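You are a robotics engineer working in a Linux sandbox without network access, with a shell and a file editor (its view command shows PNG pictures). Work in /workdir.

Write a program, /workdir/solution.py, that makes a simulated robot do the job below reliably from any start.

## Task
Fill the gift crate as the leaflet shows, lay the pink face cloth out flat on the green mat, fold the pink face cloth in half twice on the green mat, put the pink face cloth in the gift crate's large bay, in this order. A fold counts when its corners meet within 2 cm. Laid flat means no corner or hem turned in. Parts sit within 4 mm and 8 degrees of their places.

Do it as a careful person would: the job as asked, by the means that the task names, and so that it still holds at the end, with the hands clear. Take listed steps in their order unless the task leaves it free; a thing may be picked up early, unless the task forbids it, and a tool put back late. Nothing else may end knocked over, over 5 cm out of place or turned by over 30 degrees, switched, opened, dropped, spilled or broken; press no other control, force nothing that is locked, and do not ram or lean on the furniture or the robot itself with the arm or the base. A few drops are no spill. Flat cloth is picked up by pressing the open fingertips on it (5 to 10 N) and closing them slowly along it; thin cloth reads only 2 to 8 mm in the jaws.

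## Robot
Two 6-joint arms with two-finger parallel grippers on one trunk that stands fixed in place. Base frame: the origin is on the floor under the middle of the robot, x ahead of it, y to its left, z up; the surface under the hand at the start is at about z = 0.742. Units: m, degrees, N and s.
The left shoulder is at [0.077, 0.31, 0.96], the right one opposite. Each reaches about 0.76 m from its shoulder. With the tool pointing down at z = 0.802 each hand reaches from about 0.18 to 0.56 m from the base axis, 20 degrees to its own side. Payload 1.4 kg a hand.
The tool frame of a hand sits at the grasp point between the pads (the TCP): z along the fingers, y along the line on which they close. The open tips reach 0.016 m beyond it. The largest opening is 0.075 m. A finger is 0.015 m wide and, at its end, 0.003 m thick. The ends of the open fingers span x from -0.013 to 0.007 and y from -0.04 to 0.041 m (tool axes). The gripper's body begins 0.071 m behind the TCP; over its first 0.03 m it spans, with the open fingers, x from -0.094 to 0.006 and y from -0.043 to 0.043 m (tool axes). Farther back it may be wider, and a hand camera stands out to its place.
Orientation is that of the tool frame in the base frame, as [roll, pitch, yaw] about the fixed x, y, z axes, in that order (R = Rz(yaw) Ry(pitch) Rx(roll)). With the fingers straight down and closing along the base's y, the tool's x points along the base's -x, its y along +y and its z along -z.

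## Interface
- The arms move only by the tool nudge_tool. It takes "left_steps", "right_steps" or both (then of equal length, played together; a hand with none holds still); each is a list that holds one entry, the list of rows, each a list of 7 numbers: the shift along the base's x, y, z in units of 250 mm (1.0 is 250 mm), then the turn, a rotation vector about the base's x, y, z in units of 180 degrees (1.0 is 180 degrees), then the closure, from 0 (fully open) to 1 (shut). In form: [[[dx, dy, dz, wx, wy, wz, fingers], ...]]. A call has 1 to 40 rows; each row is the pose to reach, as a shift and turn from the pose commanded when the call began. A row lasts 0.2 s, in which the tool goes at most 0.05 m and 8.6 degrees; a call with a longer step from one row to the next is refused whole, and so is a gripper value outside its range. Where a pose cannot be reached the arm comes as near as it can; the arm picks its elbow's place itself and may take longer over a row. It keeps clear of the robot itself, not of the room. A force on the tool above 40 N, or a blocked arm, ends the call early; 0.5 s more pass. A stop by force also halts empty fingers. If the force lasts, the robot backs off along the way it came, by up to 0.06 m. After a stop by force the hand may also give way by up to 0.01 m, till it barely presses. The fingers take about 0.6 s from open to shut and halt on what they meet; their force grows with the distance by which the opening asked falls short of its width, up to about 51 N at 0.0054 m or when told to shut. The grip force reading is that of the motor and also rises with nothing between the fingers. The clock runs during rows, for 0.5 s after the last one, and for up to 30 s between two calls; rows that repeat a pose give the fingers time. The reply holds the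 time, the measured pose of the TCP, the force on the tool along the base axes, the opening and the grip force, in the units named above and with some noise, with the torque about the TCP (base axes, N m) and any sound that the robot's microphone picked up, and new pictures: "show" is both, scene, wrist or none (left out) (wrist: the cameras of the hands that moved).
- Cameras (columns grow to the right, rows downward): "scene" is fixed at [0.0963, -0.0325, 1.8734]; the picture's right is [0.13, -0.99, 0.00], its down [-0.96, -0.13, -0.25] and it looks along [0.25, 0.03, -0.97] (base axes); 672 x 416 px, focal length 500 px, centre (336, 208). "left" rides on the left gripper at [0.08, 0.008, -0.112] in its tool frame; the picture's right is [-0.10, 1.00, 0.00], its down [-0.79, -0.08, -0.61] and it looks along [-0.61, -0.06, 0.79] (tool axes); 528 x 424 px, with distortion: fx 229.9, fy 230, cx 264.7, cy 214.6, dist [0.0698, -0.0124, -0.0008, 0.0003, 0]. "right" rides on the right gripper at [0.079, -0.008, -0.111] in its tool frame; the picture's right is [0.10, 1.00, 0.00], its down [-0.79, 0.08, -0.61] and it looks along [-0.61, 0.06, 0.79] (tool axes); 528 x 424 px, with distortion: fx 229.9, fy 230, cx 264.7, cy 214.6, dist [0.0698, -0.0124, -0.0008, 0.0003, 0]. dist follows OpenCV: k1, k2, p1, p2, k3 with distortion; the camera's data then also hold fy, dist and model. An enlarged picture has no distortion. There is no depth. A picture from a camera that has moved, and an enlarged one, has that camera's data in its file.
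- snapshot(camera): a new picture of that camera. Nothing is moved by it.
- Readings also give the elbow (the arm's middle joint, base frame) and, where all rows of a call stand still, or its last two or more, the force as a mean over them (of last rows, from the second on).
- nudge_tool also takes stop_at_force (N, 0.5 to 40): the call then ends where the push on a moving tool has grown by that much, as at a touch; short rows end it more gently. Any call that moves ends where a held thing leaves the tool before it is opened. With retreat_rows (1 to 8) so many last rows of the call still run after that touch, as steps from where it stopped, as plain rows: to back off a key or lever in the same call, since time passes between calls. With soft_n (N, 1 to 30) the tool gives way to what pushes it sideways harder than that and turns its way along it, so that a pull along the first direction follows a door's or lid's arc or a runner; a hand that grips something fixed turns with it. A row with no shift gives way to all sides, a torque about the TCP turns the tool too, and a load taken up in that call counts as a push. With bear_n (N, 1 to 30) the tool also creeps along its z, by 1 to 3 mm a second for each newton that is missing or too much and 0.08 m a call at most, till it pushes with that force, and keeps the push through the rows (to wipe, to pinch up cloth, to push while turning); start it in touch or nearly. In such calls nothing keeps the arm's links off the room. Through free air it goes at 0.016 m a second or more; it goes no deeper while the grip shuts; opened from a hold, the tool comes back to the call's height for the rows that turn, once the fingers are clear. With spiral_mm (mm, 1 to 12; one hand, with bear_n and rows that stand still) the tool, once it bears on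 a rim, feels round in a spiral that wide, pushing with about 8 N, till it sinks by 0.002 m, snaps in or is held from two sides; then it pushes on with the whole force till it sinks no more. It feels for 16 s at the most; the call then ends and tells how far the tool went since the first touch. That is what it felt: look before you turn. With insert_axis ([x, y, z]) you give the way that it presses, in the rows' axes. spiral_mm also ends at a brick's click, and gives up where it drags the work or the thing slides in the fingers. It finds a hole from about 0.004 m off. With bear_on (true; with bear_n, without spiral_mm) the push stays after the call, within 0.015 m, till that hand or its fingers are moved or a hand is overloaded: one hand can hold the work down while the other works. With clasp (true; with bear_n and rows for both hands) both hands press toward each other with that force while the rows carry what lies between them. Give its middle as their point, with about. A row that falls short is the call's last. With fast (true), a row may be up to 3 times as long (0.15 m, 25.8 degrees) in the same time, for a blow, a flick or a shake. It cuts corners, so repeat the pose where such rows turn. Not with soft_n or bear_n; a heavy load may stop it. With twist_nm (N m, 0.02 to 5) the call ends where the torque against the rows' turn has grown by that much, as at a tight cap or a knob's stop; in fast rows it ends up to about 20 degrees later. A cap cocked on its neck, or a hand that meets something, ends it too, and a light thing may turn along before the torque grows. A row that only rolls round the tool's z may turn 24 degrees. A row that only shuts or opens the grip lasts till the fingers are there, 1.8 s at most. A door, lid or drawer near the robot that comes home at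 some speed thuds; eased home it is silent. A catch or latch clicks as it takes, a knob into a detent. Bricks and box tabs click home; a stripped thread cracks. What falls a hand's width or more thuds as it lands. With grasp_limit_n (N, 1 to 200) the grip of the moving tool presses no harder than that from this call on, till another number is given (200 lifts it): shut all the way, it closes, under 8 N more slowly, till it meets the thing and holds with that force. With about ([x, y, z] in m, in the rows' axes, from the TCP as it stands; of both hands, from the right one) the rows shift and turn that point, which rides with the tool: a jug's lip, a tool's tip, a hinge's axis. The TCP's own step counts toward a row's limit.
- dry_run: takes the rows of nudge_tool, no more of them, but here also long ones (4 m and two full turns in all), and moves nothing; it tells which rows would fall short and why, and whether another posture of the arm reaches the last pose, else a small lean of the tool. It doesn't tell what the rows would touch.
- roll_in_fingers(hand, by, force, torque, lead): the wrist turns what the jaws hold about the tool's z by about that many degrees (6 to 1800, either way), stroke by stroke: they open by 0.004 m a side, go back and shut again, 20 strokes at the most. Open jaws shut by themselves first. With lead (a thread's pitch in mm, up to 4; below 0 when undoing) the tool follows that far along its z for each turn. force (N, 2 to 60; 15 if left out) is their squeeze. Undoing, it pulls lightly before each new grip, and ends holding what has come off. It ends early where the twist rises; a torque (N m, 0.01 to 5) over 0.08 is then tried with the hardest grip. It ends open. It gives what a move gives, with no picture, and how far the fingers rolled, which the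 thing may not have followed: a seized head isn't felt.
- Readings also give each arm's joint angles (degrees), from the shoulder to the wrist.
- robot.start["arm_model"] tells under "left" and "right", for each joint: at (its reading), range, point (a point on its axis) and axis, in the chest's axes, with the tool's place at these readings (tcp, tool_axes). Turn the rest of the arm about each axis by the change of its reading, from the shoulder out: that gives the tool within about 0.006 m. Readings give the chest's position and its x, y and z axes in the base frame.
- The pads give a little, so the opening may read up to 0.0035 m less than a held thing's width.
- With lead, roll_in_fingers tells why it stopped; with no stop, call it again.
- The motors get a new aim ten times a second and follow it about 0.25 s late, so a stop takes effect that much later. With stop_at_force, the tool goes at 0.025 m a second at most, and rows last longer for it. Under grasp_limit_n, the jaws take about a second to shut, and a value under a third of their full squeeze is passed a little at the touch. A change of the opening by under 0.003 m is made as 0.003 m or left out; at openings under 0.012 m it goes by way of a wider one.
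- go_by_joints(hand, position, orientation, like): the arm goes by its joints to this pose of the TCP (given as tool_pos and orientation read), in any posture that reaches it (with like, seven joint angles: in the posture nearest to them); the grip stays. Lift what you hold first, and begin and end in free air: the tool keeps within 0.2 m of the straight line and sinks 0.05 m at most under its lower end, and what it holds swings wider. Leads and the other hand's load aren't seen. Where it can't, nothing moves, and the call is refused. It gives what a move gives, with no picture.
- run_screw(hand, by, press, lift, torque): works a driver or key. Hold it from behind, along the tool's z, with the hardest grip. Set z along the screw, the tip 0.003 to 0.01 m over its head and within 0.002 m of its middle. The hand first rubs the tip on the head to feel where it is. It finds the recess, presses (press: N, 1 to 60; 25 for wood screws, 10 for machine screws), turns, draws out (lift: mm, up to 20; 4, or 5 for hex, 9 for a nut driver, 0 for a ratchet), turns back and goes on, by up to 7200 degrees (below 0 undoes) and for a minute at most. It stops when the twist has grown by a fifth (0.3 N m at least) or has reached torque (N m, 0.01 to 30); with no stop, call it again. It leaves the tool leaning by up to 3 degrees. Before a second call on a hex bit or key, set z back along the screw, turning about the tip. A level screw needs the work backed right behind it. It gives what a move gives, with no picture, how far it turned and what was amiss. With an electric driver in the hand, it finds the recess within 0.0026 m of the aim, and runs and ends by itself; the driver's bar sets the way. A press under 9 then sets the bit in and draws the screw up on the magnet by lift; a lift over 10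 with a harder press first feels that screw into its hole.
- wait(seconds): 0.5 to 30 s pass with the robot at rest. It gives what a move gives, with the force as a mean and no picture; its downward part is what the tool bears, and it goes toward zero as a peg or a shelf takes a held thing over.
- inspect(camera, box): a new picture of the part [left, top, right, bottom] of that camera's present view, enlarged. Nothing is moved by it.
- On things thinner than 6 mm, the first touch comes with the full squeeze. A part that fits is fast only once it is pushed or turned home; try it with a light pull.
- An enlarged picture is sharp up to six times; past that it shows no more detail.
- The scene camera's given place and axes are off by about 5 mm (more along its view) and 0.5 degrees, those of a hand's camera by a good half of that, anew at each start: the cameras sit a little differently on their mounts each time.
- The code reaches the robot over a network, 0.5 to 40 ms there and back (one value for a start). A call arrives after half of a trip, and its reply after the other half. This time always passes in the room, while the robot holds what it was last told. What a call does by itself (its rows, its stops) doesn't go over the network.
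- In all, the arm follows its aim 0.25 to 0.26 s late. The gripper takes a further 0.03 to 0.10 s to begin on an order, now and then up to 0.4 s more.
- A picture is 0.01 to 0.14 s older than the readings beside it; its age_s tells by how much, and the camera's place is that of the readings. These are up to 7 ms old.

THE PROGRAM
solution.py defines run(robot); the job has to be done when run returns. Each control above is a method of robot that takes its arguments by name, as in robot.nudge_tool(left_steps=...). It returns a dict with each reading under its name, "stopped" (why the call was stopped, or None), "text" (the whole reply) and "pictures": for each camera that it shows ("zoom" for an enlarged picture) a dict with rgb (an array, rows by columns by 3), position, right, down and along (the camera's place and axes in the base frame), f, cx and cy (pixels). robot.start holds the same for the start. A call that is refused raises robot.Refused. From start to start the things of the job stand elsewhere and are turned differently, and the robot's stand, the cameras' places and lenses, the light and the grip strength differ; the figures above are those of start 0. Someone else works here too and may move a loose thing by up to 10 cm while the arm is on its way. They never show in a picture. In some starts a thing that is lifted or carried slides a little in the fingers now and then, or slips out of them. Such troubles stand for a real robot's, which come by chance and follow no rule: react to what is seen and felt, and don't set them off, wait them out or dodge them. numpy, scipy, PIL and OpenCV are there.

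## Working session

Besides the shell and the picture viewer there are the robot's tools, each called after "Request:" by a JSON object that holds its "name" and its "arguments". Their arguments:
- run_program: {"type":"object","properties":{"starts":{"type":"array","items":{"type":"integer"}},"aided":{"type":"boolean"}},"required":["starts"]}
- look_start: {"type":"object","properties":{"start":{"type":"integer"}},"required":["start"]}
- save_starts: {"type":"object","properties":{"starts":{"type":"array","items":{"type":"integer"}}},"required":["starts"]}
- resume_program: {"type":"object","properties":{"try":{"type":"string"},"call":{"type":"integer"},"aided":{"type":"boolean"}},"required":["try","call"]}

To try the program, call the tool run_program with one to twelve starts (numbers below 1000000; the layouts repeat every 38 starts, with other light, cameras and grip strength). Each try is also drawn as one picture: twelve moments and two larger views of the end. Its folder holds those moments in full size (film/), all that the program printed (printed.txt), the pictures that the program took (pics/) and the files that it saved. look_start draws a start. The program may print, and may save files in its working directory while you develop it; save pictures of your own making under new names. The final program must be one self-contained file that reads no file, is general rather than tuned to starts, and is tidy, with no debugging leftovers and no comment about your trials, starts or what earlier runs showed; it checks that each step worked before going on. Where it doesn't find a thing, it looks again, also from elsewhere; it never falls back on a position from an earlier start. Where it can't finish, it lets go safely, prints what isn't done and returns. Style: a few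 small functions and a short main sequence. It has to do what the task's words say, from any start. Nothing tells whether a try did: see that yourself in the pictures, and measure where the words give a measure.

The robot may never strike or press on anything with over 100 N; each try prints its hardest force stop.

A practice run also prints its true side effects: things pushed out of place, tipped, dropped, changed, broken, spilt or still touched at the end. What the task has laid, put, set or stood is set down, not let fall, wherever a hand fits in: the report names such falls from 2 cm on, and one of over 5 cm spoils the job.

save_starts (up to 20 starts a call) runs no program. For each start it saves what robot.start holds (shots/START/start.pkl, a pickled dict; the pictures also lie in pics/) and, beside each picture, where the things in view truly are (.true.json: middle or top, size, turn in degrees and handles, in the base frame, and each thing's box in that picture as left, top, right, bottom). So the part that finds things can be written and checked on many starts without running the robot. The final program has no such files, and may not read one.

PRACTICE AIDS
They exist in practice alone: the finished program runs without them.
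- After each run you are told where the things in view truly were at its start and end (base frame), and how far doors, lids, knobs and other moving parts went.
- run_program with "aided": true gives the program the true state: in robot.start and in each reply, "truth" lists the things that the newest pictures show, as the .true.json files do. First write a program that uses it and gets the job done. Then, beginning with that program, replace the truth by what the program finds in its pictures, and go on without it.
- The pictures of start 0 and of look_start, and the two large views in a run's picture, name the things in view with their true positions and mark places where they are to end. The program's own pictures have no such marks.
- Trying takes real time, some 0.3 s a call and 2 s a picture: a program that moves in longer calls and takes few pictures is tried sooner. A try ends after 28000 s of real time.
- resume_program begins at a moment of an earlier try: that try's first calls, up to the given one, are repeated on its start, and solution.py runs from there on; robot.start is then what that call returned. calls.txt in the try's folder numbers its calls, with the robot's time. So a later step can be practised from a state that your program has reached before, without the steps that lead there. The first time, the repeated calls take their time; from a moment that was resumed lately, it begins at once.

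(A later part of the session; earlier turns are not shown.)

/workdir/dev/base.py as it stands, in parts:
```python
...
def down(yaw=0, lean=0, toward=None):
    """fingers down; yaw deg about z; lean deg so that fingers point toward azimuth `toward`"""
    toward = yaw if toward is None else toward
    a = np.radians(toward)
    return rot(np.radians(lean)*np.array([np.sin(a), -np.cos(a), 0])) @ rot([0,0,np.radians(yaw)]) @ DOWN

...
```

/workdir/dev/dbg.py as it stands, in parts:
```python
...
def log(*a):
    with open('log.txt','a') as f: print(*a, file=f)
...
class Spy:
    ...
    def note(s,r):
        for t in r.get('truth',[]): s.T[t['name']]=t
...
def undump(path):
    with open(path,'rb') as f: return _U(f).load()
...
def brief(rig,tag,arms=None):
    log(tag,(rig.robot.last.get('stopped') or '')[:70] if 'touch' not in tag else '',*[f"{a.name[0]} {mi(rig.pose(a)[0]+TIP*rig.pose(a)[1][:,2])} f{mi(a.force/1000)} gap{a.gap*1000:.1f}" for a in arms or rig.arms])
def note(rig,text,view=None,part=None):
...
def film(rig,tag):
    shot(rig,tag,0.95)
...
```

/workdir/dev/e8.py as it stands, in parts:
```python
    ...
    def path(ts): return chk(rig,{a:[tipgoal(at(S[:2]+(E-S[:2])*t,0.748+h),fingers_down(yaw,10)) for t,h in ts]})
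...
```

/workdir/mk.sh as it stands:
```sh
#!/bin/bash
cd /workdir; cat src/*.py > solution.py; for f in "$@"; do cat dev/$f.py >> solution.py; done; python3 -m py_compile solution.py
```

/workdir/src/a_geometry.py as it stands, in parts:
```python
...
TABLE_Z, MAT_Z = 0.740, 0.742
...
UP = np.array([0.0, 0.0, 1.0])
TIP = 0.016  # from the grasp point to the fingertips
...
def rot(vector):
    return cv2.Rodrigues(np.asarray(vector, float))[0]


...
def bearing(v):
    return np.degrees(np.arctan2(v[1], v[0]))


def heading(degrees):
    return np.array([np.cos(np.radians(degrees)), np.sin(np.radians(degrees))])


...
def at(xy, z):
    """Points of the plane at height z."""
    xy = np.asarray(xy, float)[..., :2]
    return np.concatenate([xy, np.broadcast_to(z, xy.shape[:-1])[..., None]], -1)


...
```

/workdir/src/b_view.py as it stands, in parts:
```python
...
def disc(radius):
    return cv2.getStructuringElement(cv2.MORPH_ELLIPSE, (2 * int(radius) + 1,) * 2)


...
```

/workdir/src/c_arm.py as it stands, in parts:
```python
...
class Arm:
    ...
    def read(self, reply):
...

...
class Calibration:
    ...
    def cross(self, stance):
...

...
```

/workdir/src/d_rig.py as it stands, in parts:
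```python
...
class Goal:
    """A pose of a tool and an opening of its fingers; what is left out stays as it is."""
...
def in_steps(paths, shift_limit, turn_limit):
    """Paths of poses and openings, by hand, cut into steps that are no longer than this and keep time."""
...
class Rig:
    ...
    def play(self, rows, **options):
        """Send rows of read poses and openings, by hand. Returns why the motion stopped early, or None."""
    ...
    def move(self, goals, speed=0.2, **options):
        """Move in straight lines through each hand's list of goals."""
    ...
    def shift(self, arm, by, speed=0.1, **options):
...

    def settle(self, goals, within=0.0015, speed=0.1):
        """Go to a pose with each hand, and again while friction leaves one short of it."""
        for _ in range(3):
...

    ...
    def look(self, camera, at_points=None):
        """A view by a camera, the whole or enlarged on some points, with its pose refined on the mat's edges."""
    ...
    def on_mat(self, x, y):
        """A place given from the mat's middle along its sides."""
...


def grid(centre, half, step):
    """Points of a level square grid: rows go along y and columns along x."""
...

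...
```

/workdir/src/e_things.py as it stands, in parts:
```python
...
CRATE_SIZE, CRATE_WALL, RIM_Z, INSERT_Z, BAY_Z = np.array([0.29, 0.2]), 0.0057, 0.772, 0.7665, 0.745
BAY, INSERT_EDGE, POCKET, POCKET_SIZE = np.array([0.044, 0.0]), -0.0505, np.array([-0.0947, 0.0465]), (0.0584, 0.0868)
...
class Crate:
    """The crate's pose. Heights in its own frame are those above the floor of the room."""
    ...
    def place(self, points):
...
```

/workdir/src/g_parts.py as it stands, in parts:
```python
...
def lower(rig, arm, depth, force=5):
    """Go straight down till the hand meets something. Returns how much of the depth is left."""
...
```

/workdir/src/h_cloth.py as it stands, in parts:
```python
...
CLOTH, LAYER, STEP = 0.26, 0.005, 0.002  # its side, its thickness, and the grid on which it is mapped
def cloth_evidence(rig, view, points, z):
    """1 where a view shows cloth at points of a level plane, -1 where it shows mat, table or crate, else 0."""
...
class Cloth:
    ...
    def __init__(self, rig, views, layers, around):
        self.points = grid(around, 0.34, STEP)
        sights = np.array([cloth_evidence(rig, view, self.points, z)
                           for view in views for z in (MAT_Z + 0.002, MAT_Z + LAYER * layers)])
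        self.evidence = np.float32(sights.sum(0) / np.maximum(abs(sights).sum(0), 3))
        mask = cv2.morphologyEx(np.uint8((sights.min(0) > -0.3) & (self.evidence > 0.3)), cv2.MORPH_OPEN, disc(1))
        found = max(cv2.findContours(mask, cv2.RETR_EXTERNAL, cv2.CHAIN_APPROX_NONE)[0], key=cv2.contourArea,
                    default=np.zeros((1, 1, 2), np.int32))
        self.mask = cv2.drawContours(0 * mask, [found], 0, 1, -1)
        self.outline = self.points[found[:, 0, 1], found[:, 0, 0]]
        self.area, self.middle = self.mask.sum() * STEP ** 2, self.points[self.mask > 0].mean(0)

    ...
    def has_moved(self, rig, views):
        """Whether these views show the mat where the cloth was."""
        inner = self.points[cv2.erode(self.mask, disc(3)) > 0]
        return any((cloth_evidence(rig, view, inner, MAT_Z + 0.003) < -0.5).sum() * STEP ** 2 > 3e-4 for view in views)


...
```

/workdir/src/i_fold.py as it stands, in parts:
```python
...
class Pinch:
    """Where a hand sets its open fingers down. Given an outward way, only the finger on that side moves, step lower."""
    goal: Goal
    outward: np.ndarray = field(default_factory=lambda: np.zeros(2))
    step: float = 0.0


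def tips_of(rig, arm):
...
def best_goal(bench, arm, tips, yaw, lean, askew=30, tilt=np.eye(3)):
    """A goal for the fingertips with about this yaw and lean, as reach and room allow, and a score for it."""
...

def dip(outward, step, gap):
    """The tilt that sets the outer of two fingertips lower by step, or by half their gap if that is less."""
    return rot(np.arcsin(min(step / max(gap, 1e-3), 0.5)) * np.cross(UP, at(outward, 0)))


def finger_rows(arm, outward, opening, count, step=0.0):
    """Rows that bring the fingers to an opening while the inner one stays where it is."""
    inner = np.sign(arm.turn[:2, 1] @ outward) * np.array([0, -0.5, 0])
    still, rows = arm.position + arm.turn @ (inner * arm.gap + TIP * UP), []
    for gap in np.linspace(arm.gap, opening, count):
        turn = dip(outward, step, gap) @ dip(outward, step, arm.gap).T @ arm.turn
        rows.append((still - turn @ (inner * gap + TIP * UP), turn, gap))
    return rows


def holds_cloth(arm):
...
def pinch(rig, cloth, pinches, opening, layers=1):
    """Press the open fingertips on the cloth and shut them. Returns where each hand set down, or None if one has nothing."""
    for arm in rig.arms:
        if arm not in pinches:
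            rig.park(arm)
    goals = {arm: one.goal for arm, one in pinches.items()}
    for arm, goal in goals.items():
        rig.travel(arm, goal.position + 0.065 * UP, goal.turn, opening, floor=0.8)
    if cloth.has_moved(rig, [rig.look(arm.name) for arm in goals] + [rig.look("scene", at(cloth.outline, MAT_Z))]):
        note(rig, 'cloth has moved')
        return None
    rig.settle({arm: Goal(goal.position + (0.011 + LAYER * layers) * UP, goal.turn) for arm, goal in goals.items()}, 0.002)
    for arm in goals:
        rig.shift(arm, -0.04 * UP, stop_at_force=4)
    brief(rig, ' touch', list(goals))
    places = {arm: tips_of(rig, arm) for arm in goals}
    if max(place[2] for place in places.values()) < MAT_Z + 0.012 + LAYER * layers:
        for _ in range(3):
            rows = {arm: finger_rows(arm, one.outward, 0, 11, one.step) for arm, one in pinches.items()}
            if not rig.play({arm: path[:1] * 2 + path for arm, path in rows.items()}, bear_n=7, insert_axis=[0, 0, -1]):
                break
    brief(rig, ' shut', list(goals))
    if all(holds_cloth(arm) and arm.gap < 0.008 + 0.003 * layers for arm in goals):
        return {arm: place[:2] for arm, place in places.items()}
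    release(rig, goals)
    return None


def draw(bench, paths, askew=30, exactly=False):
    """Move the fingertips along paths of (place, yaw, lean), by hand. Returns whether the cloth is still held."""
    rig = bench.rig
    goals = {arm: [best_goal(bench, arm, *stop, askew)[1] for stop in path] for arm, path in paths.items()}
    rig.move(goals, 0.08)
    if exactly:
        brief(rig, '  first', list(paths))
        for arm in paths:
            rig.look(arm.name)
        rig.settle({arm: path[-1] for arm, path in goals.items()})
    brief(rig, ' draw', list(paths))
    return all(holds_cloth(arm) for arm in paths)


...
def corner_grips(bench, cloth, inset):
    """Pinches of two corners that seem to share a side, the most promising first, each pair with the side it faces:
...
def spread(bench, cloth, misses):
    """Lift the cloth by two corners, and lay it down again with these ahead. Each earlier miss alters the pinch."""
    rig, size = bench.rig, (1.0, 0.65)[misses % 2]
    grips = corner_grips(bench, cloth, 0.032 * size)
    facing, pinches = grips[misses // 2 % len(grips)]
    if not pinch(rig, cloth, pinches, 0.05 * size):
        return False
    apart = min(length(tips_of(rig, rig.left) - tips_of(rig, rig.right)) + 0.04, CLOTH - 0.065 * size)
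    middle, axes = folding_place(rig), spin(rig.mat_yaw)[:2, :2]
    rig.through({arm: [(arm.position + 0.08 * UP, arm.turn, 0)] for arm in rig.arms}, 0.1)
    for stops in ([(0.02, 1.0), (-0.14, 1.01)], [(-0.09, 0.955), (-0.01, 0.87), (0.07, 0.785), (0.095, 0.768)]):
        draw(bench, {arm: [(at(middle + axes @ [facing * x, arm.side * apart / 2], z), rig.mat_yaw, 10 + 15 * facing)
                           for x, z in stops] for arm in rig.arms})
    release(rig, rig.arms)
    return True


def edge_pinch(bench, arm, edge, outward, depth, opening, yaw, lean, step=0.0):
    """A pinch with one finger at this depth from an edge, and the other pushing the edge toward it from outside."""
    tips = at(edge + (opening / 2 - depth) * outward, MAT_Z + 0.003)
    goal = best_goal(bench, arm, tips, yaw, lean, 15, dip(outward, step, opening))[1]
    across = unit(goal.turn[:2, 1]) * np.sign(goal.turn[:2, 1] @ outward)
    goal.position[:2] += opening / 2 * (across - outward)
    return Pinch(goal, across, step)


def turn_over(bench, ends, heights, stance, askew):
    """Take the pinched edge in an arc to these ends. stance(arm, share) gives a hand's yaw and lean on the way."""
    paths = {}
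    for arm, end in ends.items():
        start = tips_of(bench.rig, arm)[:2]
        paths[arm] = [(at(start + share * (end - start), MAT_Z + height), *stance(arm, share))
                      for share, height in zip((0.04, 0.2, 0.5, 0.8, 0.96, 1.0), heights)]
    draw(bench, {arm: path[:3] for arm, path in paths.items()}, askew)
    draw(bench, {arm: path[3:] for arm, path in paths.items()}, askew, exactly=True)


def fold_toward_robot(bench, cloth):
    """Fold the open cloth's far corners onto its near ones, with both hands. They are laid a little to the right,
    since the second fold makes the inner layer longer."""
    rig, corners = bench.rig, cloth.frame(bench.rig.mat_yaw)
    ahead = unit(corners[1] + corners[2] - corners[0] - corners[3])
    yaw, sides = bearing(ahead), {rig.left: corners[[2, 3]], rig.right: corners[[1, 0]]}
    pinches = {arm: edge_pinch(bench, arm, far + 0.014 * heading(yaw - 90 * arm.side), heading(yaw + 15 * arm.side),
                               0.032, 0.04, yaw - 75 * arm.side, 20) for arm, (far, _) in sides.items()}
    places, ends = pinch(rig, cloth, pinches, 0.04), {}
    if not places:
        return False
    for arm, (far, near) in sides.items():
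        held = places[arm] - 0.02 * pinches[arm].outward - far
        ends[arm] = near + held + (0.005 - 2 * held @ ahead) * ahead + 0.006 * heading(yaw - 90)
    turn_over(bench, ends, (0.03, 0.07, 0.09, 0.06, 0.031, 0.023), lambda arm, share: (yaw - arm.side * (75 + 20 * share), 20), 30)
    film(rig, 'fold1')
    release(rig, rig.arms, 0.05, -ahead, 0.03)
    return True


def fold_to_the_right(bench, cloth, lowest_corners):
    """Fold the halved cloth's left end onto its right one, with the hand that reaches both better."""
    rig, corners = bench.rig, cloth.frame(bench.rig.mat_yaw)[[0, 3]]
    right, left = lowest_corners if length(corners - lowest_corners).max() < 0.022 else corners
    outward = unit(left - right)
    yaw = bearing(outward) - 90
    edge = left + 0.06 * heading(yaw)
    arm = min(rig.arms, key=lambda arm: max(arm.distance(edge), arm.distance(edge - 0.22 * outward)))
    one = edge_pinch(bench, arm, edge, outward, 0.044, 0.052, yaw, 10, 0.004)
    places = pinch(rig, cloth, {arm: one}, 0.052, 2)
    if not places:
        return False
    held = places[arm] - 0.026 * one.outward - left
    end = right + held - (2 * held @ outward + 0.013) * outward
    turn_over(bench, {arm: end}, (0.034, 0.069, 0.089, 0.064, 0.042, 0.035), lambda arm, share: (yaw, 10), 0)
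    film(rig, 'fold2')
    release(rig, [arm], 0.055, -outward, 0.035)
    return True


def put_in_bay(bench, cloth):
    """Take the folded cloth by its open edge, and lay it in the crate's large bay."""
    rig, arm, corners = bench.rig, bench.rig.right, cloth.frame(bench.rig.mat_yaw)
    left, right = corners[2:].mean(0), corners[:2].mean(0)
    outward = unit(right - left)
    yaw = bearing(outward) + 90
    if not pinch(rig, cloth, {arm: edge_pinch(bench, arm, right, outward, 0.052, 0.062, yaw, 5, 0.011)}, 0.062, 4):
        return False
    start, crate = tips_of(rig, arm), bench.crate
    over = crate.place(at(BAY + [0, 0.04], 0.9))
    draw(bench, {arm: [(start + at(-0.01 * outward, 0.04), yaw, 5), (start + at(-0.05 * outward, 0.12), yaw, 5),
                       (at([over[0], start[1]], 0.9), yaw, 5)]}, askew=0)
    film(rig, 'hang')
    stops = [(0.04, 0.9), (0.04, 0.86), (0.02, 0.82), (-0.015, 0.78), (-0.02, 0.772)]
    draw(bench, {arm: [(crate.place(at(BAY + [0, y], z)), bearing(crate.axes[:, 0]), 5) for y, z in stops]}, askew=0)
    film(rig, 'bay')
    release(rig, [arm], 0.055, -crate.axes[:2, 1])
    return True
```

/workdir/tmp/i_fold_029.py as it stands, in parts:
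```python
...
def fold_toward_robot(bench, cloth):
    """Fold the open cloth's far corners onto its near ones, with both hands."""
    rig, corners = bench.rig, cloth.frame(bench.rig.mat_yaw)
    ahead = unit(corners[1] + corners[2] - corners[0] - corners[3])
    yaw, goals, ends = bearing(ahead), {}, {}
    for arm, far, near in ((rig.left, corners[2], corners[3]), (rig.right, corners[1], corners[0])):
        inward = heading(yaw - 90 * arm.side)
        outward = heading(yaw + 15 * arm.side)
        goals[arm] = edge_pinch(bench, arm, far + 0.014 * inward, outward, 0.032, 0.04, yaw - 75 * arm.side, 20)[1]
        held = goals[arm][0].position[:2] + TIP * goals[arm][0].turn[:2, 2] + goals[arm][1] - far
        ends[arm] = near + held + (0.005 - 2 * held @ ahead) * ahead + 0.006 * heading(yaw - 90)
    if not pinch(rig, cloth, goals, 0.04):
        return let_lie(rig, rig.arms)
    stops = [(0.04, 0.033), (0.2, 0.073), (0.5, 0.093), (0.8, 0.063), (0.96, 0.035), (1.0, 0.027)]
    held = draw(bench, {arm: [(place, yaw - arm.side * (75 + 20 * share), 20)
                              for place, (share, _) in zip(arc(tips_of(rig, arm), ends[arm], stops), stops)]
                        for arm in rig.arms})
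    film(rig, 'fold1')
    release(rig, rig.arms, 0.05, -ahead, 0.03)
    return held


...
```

View /workdir/tmp/a.png

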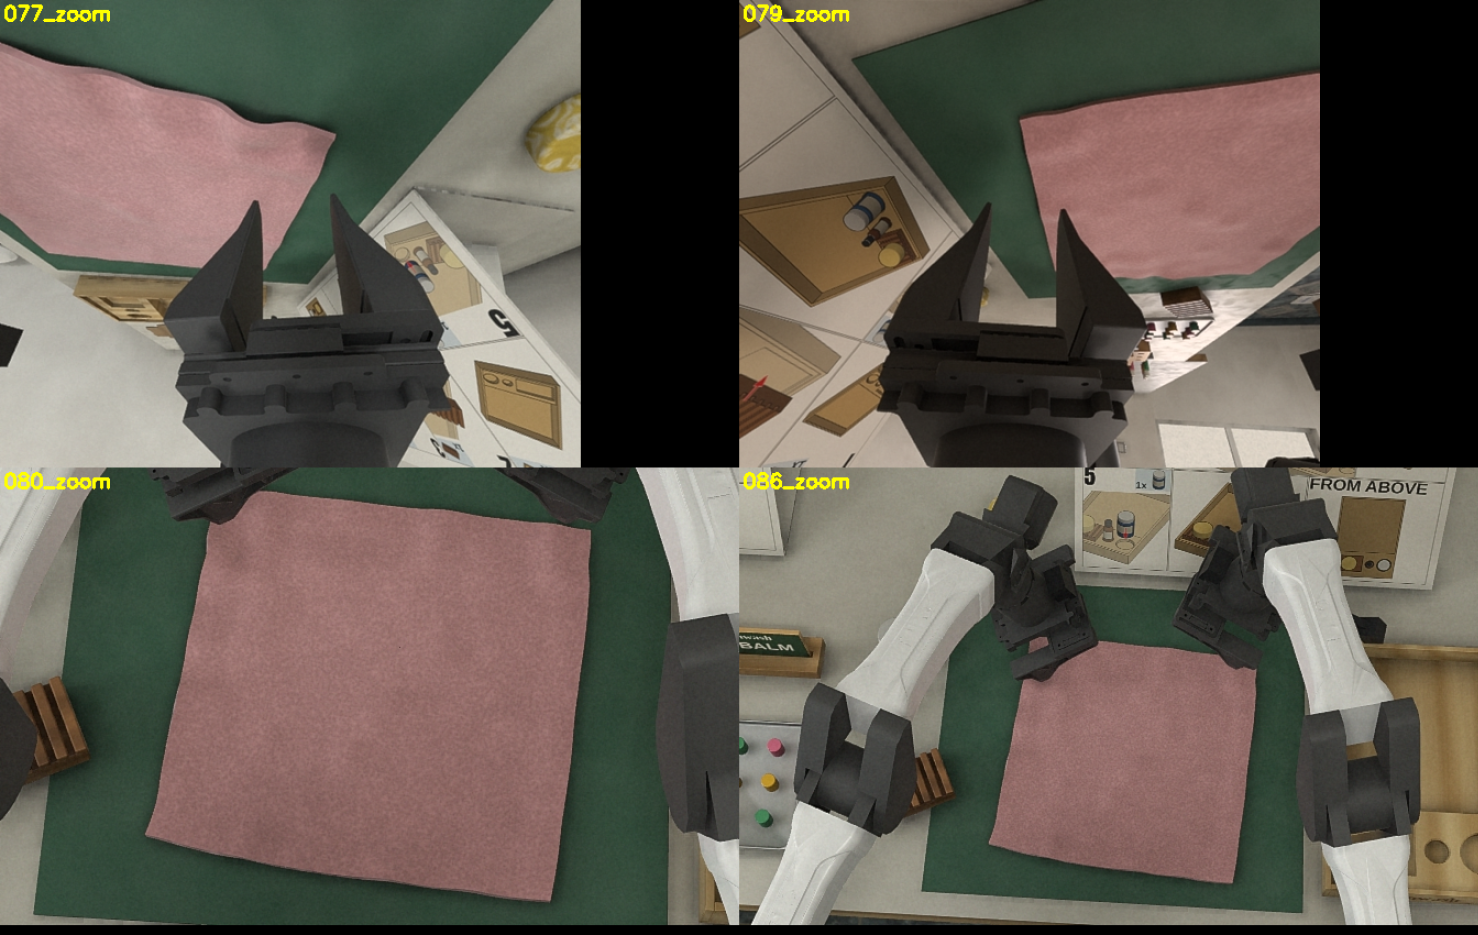

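```bash
cd /workdir && for s in 5 1 23 9 33 14; do echo == $s; grep -A3 -E 'film (fold|bay)' runs/030_start$s/log.txt | grep -E 'film|CLOTH' | sed -e 's/ c1\[[-0-9,]*\]//' -e 's/.*CLOTH \([0-9.]*\) *\(\[[0-9,]*\]\).*| open/  C \2/' -e 's/top //' | cut -c1-110; done
```

```text
== 5
  film fold1 0.49 0.783 30[25,-15] 21[28,3] 01[14,266] 32[11,248]
  film open 0.52 0.76 30[-8,-6] 21[-4,-3] 01[14,266] 32[10,263]
  C [131,261,128,264] 0.52 0.76 30[-8,-6] 21[-4,-3] 01[14,266] 32[10,263]
  film fold2 0.26 0.798 30[-8,0] 21[-5,-3] 01[14,59] 32[11,62] MAX 65
  film open 0.27 0.778 30[-6,-14] 21[-7,-4] 01[-1,-4] 32[0,-14] MAX 19
  C [130,123,129,140] 0.27 0.778 30[-6,-14] 21[-7,-4] 01[-1,-4] 32[0,-14] MAX 19
== 1
  film fold1 0.49 0.777 30[32,-16] 21[28,3] 01[-2,265] 32[2,246]
  film open 0.5 0.763 30[-3,-10] 21[-3,-6] 01[-2,265] 32[-2,261]
  C [130,262,129,265] 0.5 0.763 30[-3,-10] 21[-3,-6] 01[-2,265] 32[-2,261]
  film fold2 0.26 0.811 30[-8,-40] 21[-4,-5] 01[8,60] 32[4,25] MAX 66
  film open 0.27 0.775 30[-5,-13] 21[-6,-5] 01[-5,0] 32[-4,-8] MAX 16
  C [134,124,130,138] 0.27 0.775 30[-5,-13] 21[-6,-5] 01[-5,0] 32[-4,-8] MAX 16
  film bay 0.19 0.817 30[16,-41] 21[-12,-1] 01[-29,38] 32[-1,-2] MAX 48
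  film open 0.27 0.788 30[3,-19] 21[1,-6] 01[-8,26] 32[-6,13] MAX 33
  C [120,128,125,137] 0.28 0.775 30[1,-18] 21[-3,-6] 01[-8,25] 32[-4,13] MAX 31
== 23
  film fold1 0.49 0.782 30[24,-19] 21[30,1] 01[14,267] 32[8,247]
  film open 0.53 0.76 30[-13,-11] 21[-7,-6] 01[14,267] 32[8,262]
  C [135,265,126,267] 0.53 0.76 30[-13,-11] 21[-7,-6] 01[14,267] 32[8,262]
  film fold2 0.25 0.806 30[-12,-4] 21[-7,-6] 01[19,56] 32[14,58] MAX 67
  film open 0.28 0.779 30[-9,-16] 21[-9,-6] 01[1,-9] 32[1,-19] MAX 26
  C [132,123,128,141] 0.28 0.779 30[-9,-16] 21[-9,-6] 01[1,-9] 32[1,-19] MAX 26
  film bay 0.2 0.816 30[11,-36] 21[-7,-2] 01[-7,24] 32[11,-10] MAX 38
  film open 0.27 0.776 30[-3,-20] 21[-4,-4] 01[3,18] 32[4,2] MAX 23
  C [133,127,130,128] 0.27 0.775 30[-3,-21] 21[-4,-4] 01[3,18] 32[4,1] MAX 23
== 9
  film fold1 0.48 0.777 30[28,-14] 21[27,3] 01[0,266] 32[1,249]
  film open 0.52 0.76 30[-15,-6] 21[-6,-4] 01[-1,267] 32[-10,265]
  C [130,268,139,254] 0.52 0.76 30[-15,-6] 21[-6,-4] 01[-1,267] 32[-10,265]
  film fold2 0.25 0.801 30[-26,-5] 21[-7,-4] 01[16,56] 32[-3,55] MAX 64
  film open 0.3 0.773 30[-17,-8] 21[-8,-4] 01[1,-18] 32[-8,-22] MAX 31
  C [133,133,131,135] 0.3 0.774 30[-17,-8] 21[-8,-4] 01[1,-18] 32[-8,-22] MAX 31
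  film bay 0.21 0.803 30[4,-18] 21[-84,-2] 01[-85,-1] 32[3,-17] MAX 85
  film open 0.27 0.786 30[-11,-11] 21[-99,-4] 01[-96,-13] 32[-8,-20]
  C [132,130,137,95] 0.27 0.786 30[-11,-11] 21[-99,-4] 01[-96,-13] 32[-8,-20]
== 33
  film fold1 0.47 0.778 30[45,-32] 21[33,-3] 01[-2,265] 32[10,236]
  film open 0.51 0.771 30[29,-40] 21[-9,-7] 01[-2,265] 32[36,232]
  C [131,269,120,274] 0.52 0.773 30[-15,-22] 21[-9,-7] 01[-6,264] 32[-12,249]
  film fold2 0.25 0.81 30[-25,-11] 21[-10,-8] 01[9,50] 32[-6,47] MAX 61
  film open 0.28 0.789 30[-15,-12] 21[-12,-8] 01[-2,-14] 32[-5,-18] MAX 31
  C [130,126,134,118] 0.29 0.775 30[-19,-8] 21[-12,-8] 01[-4,-17] 32[-11,-17] MAX 34
  film bay 0.2 0.8 30[9,-19] 21[-10,-6] 01[-16,0] 32[3,-13] MAX 21
  film open 0.27 0.777 30[-15,-13] 21[-12,-4] 01[-9,-4] 32[-12,-13] MAX 29
  C [140,134,131,130] 0.27 0.777 30[-15,-13] 21[-12,-4] 01[-9,-4] 32[-12,-13] MAX 29
== 14
  film fold1 0.51 0.78 30[31,-16] 21[32,6] 01[9,267] 32[8,245]
  film open 0.52 0.762 30[4,-5] 21[-3,0] 01[7,267] 32[14,262]
  C [130,263,132,265] 0.52 0.762 30[4,-5] 21[-3,0] 01[7,267] 32[14,262]
  film fold2 0.24 0.8 30[-8,-9] 21[-4,0] 01[11,72] 32[7,63] MAX 74
  film open 0.26 0.789 30[-1,-12] 21[-4,0] 01[-4,-3] 32[-1,-15] MAX 16
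  C [126,124,132,136] 0.27 0.776 30[-1,-12] 21[-5,0] 01[-6,-5] 32[-2,-17] MAX 18
  film bay 0.19 0.819 30[21,-32] 21[-8,1] 01[-18,24] 32[11,-9] MAX 38
  film open 0.25 0.787 30[7,-15] 21[1,9] 01[-5,11] 32[1,-13] MAX 17
  C [129,117,129,128] 0.26 0.779 30[6,-16] 21[0,8] 01[-7,12] 32[-1,-12] MAX 17
```

```bash
cd /workdir
python3 - <<'E'
p='/workdir/src/i_fold.py'; s=open(p).read()
def rep(a,b):
    global s
    assert s.count(a)==1,(s.count(a),a); s=s.replace(a,b)
rep('''    """Where a hand sets its open fingers down. Given an outward way, only the finger on that side moves, step lower."""
    goal: Goal
    outward: np.ndarray = field(default_factory=lambda: np.zeros(2))
    step: float = 0.0
''','''    """Where a hand sets its open fingers down. Given an outward way, only the finger on that side moves, and the
    hand rolls by up to scoop degrees to keep it on the mat."""
    goal: Goal
    outward: np.ndarray = field(default_factory=lambda: np.zeros(2))
    scoop: float = 0.0
''')
rep('''def dip(outward, step, gap):
    """The tilt that sets the outer of two fingertips lower by step, or by half their gap if that is less."""
    return rot(np.arcsin(min(step / max(gap, 1e-3), 0.5)) * np.cross(UP, at(outward, 0)))


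def finger_rows(arm, outward, opening, count, step=0.0):''','''def dip(outward, scoop, gap=0.0):
    """The roll, of up to scoop degrees, that sets the outer fingertip lower than the inner one by four pressed layers."""
    return rot(min(np.arcsin(0.011 / max(gap, 0.011)), np.radians(scoop)) * np.cross(UP, at(outward, 0)))


def finger_rows(arm, outward, opening, count, scoop=0.0):''')
rep("turn = dip(outward, step, gap) @ dip(outward, step, arm.gap).T @ arm.turn","turn = dip(outward, scoop, gap) @ dip(outward, scoop, arm.gap).T @ arm.turn")
rep('''        rows.append((still - turn @ (inner * gap + TIP * UP), turn, gap))
    return rows''','''        rows.append((still - turn @ (inner * gap + TIP * UP), turn, gap))
    return in_steps({arm: rows}, 0.04, 0.14)[arm]''')
rep('''(0.011 + LAYER * layers) * UP, goal.turn) for arm, goal in goals.items()}, 0.002)
    for arm in goals:
        rig.shift(arm, -0.04 * UP, stop_at_force=4)
    brief(rig, ' touch', list(goals))
    places = {arm: tips_of(rig, arm) for arm in goals}
    if max(place[2] for place in places.values()) < MAT_Z + 0.012 + LAYER * layers:
        for _ in range(3):
            rows = {arm: finger_rows(arm, one.outward, 0, 11, one.step) for arm, one in pinches.items()}
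            if not rig.play({arm: path[:1] * 2 + path for arm, path in rows.items()}, bear_n=7, insert_axis=[0, 0, -1]):
                break
    brief(rig, ' shut', list(goals))
    if all(holds_cloth(arm) and arm.gap < 0.008 + 0.003 * layers for arm in goals):
        return {arm: place[:2] for arm, place in places.items()}
''','''(0.011 + LAYER * layers) * UP, goal.turn) for arm, goal in goals.items()}, 0.002)
    for arm in goals:
        for force in (4, 7):
            if tips_of(rig, arm)[2] > MAT_Z + 0.006 + LAYER * layers:
                rig.shift(arm, (MAT_Z - 0.015 - tips_of(rig, arm)[2]) * UP, stop_at_force=force)
    brief(rig, ' touch', list(goals))
    places = {arm: tips_of(rig, arm)[:2] for arm in goals}
    for _ in range(3):
        rows = {arm: finger_rows(arm, one.outward, 0, 11, one.scoop) for arm, one in pinches.items()}
        if not rig.play({arm: path[:1] * 2 + path for arm, path in rows.items()}, bear_n=7, insert_axis=[0, 0, -1]):
            break
    brief(rig, ' shut', list(goals))
    if all(holds_cloth(arm) and arm.gap < 0.008 + 0.003 * layers for arm in goals):
        return places
''')
rep("rig.settle({arm: Goal(goal.position + (0.011 + LAYER * layers) * UP","rig.settle({arm: Goal(goal.position + (0.013 + LAYER * layers) * UP")
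rep('''def draw(bench, paths, askew=30, exactly=False):
    """Move the fingertips along paths of (place, yaw, lean), by hand. Returns whether the cloth is still held."""
    rig = bench.rig
    goals = {arm: [best_goal(bench, arm, *stop, askew)[1] for stop in path] for arm, path in paths.items()}
    rig.move(goals, 0.08)
    if exactly:
        brief(rig, '  first', list(paths))
        for arm in paths:
            rig.look(arm.name)
        rig.settle({arm: path[-1] for arm, path in goals.items()})
    brief(rig, ' draw', list(paths))
    return all(holds_cloth(arm) for arm in paths)
''','''def draw(bench, paths, askew=30, tilt=np.eye(3)):
    """Move the fingertips along paths of (place, yaw, lean), by hand."""
    bench.rig.move({arm: [best_goal(bench, arm, *stop, askew, tilt)[1] for stop in path] for arm, path in paths.items()}, 0.08)
    brief(bench.rig, ' draw', list(paths))
''')
rep('''    rig, size = bench.rig, (1.0, 0.65)[misses % 2]
    grips = corner_grips(bench, cloth, 0.032 * size)''','''    rig, size = bench.rig, (0.8, 1.0)[misses % 2]
    grips = corner_grips(bench, cloth, 0.032 * size)''')
rep("def edge_pinch(bench, arm, edge, outward, depth, opening, yaw, lean, step=0.0):","def edge_pinch(bench, arm, edge, outward, depth, opening, yaw, lean, scoop=0.0):")
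rep("dip(outward, step, opening))[1]","dip(outward, scoop, opening))[1]")
rep("return Pinch(goal, across, step)","return Pinch(goal, across, scoop)")
rep('''(0.04, 0.2, 0.5, 0.8, 0.96, 1.0), heights)]
    draw(bench, {arm: path[:3] for arm, path in paths.items()}, askew)
    draw(bench, {arm: path[3:] for arm, path in paths.items()}, askew, exactly=True)
''','''(0.04, 0.2, 0.5, 0.8, 0.92, 1.0), heights)]
    for leg in (slice(3), slice(3, 5), slice(5, 6)):
        for arm in paths if leg.start == 5 else []:
            bench.rig.look(arm.name)
        draw(bench, {arm: path[leg] for arm, path in paths.items()}, askew)
''')
rep('''with both hands. They are laid a little to the right,
    since the second fold makes the inner layer longer."""''','''with both hands."""''')
rep("ends[arm] = near + held + (0.005 - 2 * held @ ahead) * ahead + 0.006 * heading(yaw - 90)","ends[arm] = near + held + (0.011 - 2 * held @ ahead) * ahead + 0.001 * heading(yaw - 90)")
rep("(0.03, 0.07, 0.09, 0.06, 0.031, 0.023)","(0.03, 0.07, 0.09, 0.055, 0.028, 0.022)")
rep("edge = left + 0.06 * heading(yaw)","edge = left + tune('side', 0.06, 0.042) * heading(yaw)")
rep('''    one = edge_pinch(bench, arm, edge, outward, 0.044, 0.052, yaw, 10, 0.004)
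    places = pinch(rig, cloth, {arm: one}, 0.052, 2)''','''    one = edge_pinch(bench, arm, edge, outward, 0.037, 0.046, yaw, 10, 4)
    places = pinch(rig, cloth, {arm: one}, 0.046, 2)''')
rep("held = places[arm] - 0.026 * one.outward - left","held = places[arm] - 0.023 * one.outward - left")
rep("(2 * held @ outward + 0.013) * outward","(2 * held @ outward + 0.001) * outward")
rep("(0.034, 0.069, 0.089, 0.064, 0.042, 0.035)","(0.034, 0.069, 0.089, 0.06, 0.04, 0.034)")
rep("0.052, 0.062, yaw, 5, 0.011)}","0.05, 0.06, yaw, 5, 30)}")
rep("}, 0.062, 4):","}, 0.06, 4):")
a=s.index("    stops = [(0.04, 0.9), (0.04, 0.86)")
s=s[:a]+'''    yaw, outward = bearing(crate.axes[:, 0]), -crate.axes[:2, 1]
    stops = [crate.place(at(BAY + [0, y], z)) for y, z in [(0.035, 0.89), (0.035, 0.85), (0.02, 0.81), (-0.005, 0.775), (-0.015, 0.759)]]
    scoop = next((scoop for scoop in range(tune('scoop', 50, 35), 10, -5)
                  if min(best_goal(bench, arm, stop, yaw, 5, 0, dip(outward, scoop))[0] for stop in stops) > 0), 10)
    note(rig, f'scoop {scoop}')
    draw(bench, {arm: [(stop, yaw, 5) for stop in stops[:-1]]}, 0, dip(outward, scoop))
    rig.look(arm.name)
    draw(bench, {arm: [(stops[-1], yaw, 5)]}, 0, dip(outward, scoop))
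    film(rig, 'bay')
    rig.play({arm: finger_rows(arm, outward, 0.055, 12, scoop)})
    brief(rig, ' opened', [arm])
    film(rig, 'open')
    rig.shift(arm, 0.08 * UP)
    return True
'''
open(p,'w').write(s)
p='/workdir/src/h_cloth.py'; s=open(p).read()
rep('''        inner = self.points[cv2.erode(self.mask, disc(3)) > 0]
        return any((cloth_evidence(rig, view, inner, MAT_Z + 0.003) < -0.5).sum() * STEP ** 2 > 3e-4 for view in views)''','''        inner = self.points[cv2.erode(self.mask, disc(4)) > 0]
        sights = [np.max([cloth_evidence(rig, view, inner, z) for z in self.heights], 0) for view in views]
        return any((sight < -0.5).sum() * STEP ** 2 > 3e-4 for sight in sights)''')
rep('''        self.points = grid(around, 0.34, STEP)
        sights = np.array([cloth_evidence(rig, view, self.points, z)
                           for view in views for z in (MAT_Z + 0.002, MAT_Z + LAYER * layers)])''','''        self.points, self.heights = grid(around, 0.34, STEP), (MAT_Z + 0.002, MAT_Z + LAYER * layers)
        sights = np.array([cloth_evidence(rig, view, self.points, z) for view in views for z in self.heights])''')
open(p,'w').write(s)
E
cat >> dev/dbg.py <<'E'
def tune(name,*values):
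    v=values[int.from_bytes(os.urandom(2),'big')%len(values)]; log('TUNE',name,v); return v
E
cat > tmp/R <<'E'
#!/bin/bash
# compact cloth summary of a run
for d in /workdir/runs/$1_start*; do echo "== ${d##*start}"; grep -E "${2:-CLOTH|shut|moved|TEXT|TUNE|scoop|opened}" $d/log.txt | sed -e 's/.*CLOTH \([0-9.]*\) *\([A-Z]*\).*| open/C \1 \2/' -e 's/ c1\[[-0-9,]*\]//' -e 's/ f\[[-0-9,]*\]//g' -e 's/top //' -e 's/ [lr] \[[-0-9]*,[-0-9]*,\([0-9]*\)\] gap/ \1:/g' -e 's/nudge_tool//' -e 's/^\(C 0.3[0-9]*\).*/\1/' -e 's/ shut stopped in row . (.* hand): the force on the tool changed by as muc/ shut/' | cut -c1-${3:-120} | awk '{ if ($1=="C") print b $0; if ($1=="C") b=""; else b=b $0 " ;" } END {if (b!="") print b}'; done
E
chmod +x tmp/R; ./mk.sh dbg c2
cat > tmp/w4.py <<'E'
exec(open('/workdir/tmp/env.py').read())
rig,(bench,cloth)=undump('runs/030_start1/fold2.pkl'); arm=rig.right
for x in (.333,.383,.483):
  for y in (-.275,-.175,-.075,.025,.125):
    rig.mat=np.array([x,y]); crate=bench.crate=Crate(at(rig.on_mat(-0.025,-0.325),RIM_Z),np.eye(3))
    for p in bench.seated: p.position=crate.place(p.place)
    stops=[crate.place(at(BAY+[0,y],z)) for y,z in [(0.035, 0.89), (0.035, 0.85), (0.02, 0.81), (-0.005, 0.775), (-0.015, 0.759)]]
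    print(x,y,[round(1000*min(best_goal(bench,arm,s,0,5,0,dip(np.array([0,-1.]),sc))[0] for s in stops)) for sc in (55,45,35,25,15)])
E
python3 tmp/w4.py
```

```text
0.333 -0.275 [-24, -23, -12, 5, 6]
0.333 -0.175 [-16, 0, 0, 6, 6]
0.333 -0.075 [-17, 0, 0, 6, 6]
0.333 0.025 [-17, 0, 0, 6, 6]
0.333 0.125 [-17, 0, 0, 6, 6]
0.383 -0.275 [-23, -20, -15, -4, 5]
0.383 -0.175 [-19, -8, 0, 6, 6]
0.383 -0.075 [-17, 0, 0, 6, 6]
0.383 0.025 [-17, 0, 0, 6, 6]
0.383 0.125 [-17, 0, 0, 6, 6]
0.483 -0.275 [-26, -20, -14, -14, -9]
0.483 -0.175 [-23, -15, -12, -4, 5]
0.483 -0.075 [-17, -6, 0, 6, 6]
0.483 0.025 [-14, 0, 0, 6, 6]
0.483 0.125 [-17, 0, 0, 6, 6]
```

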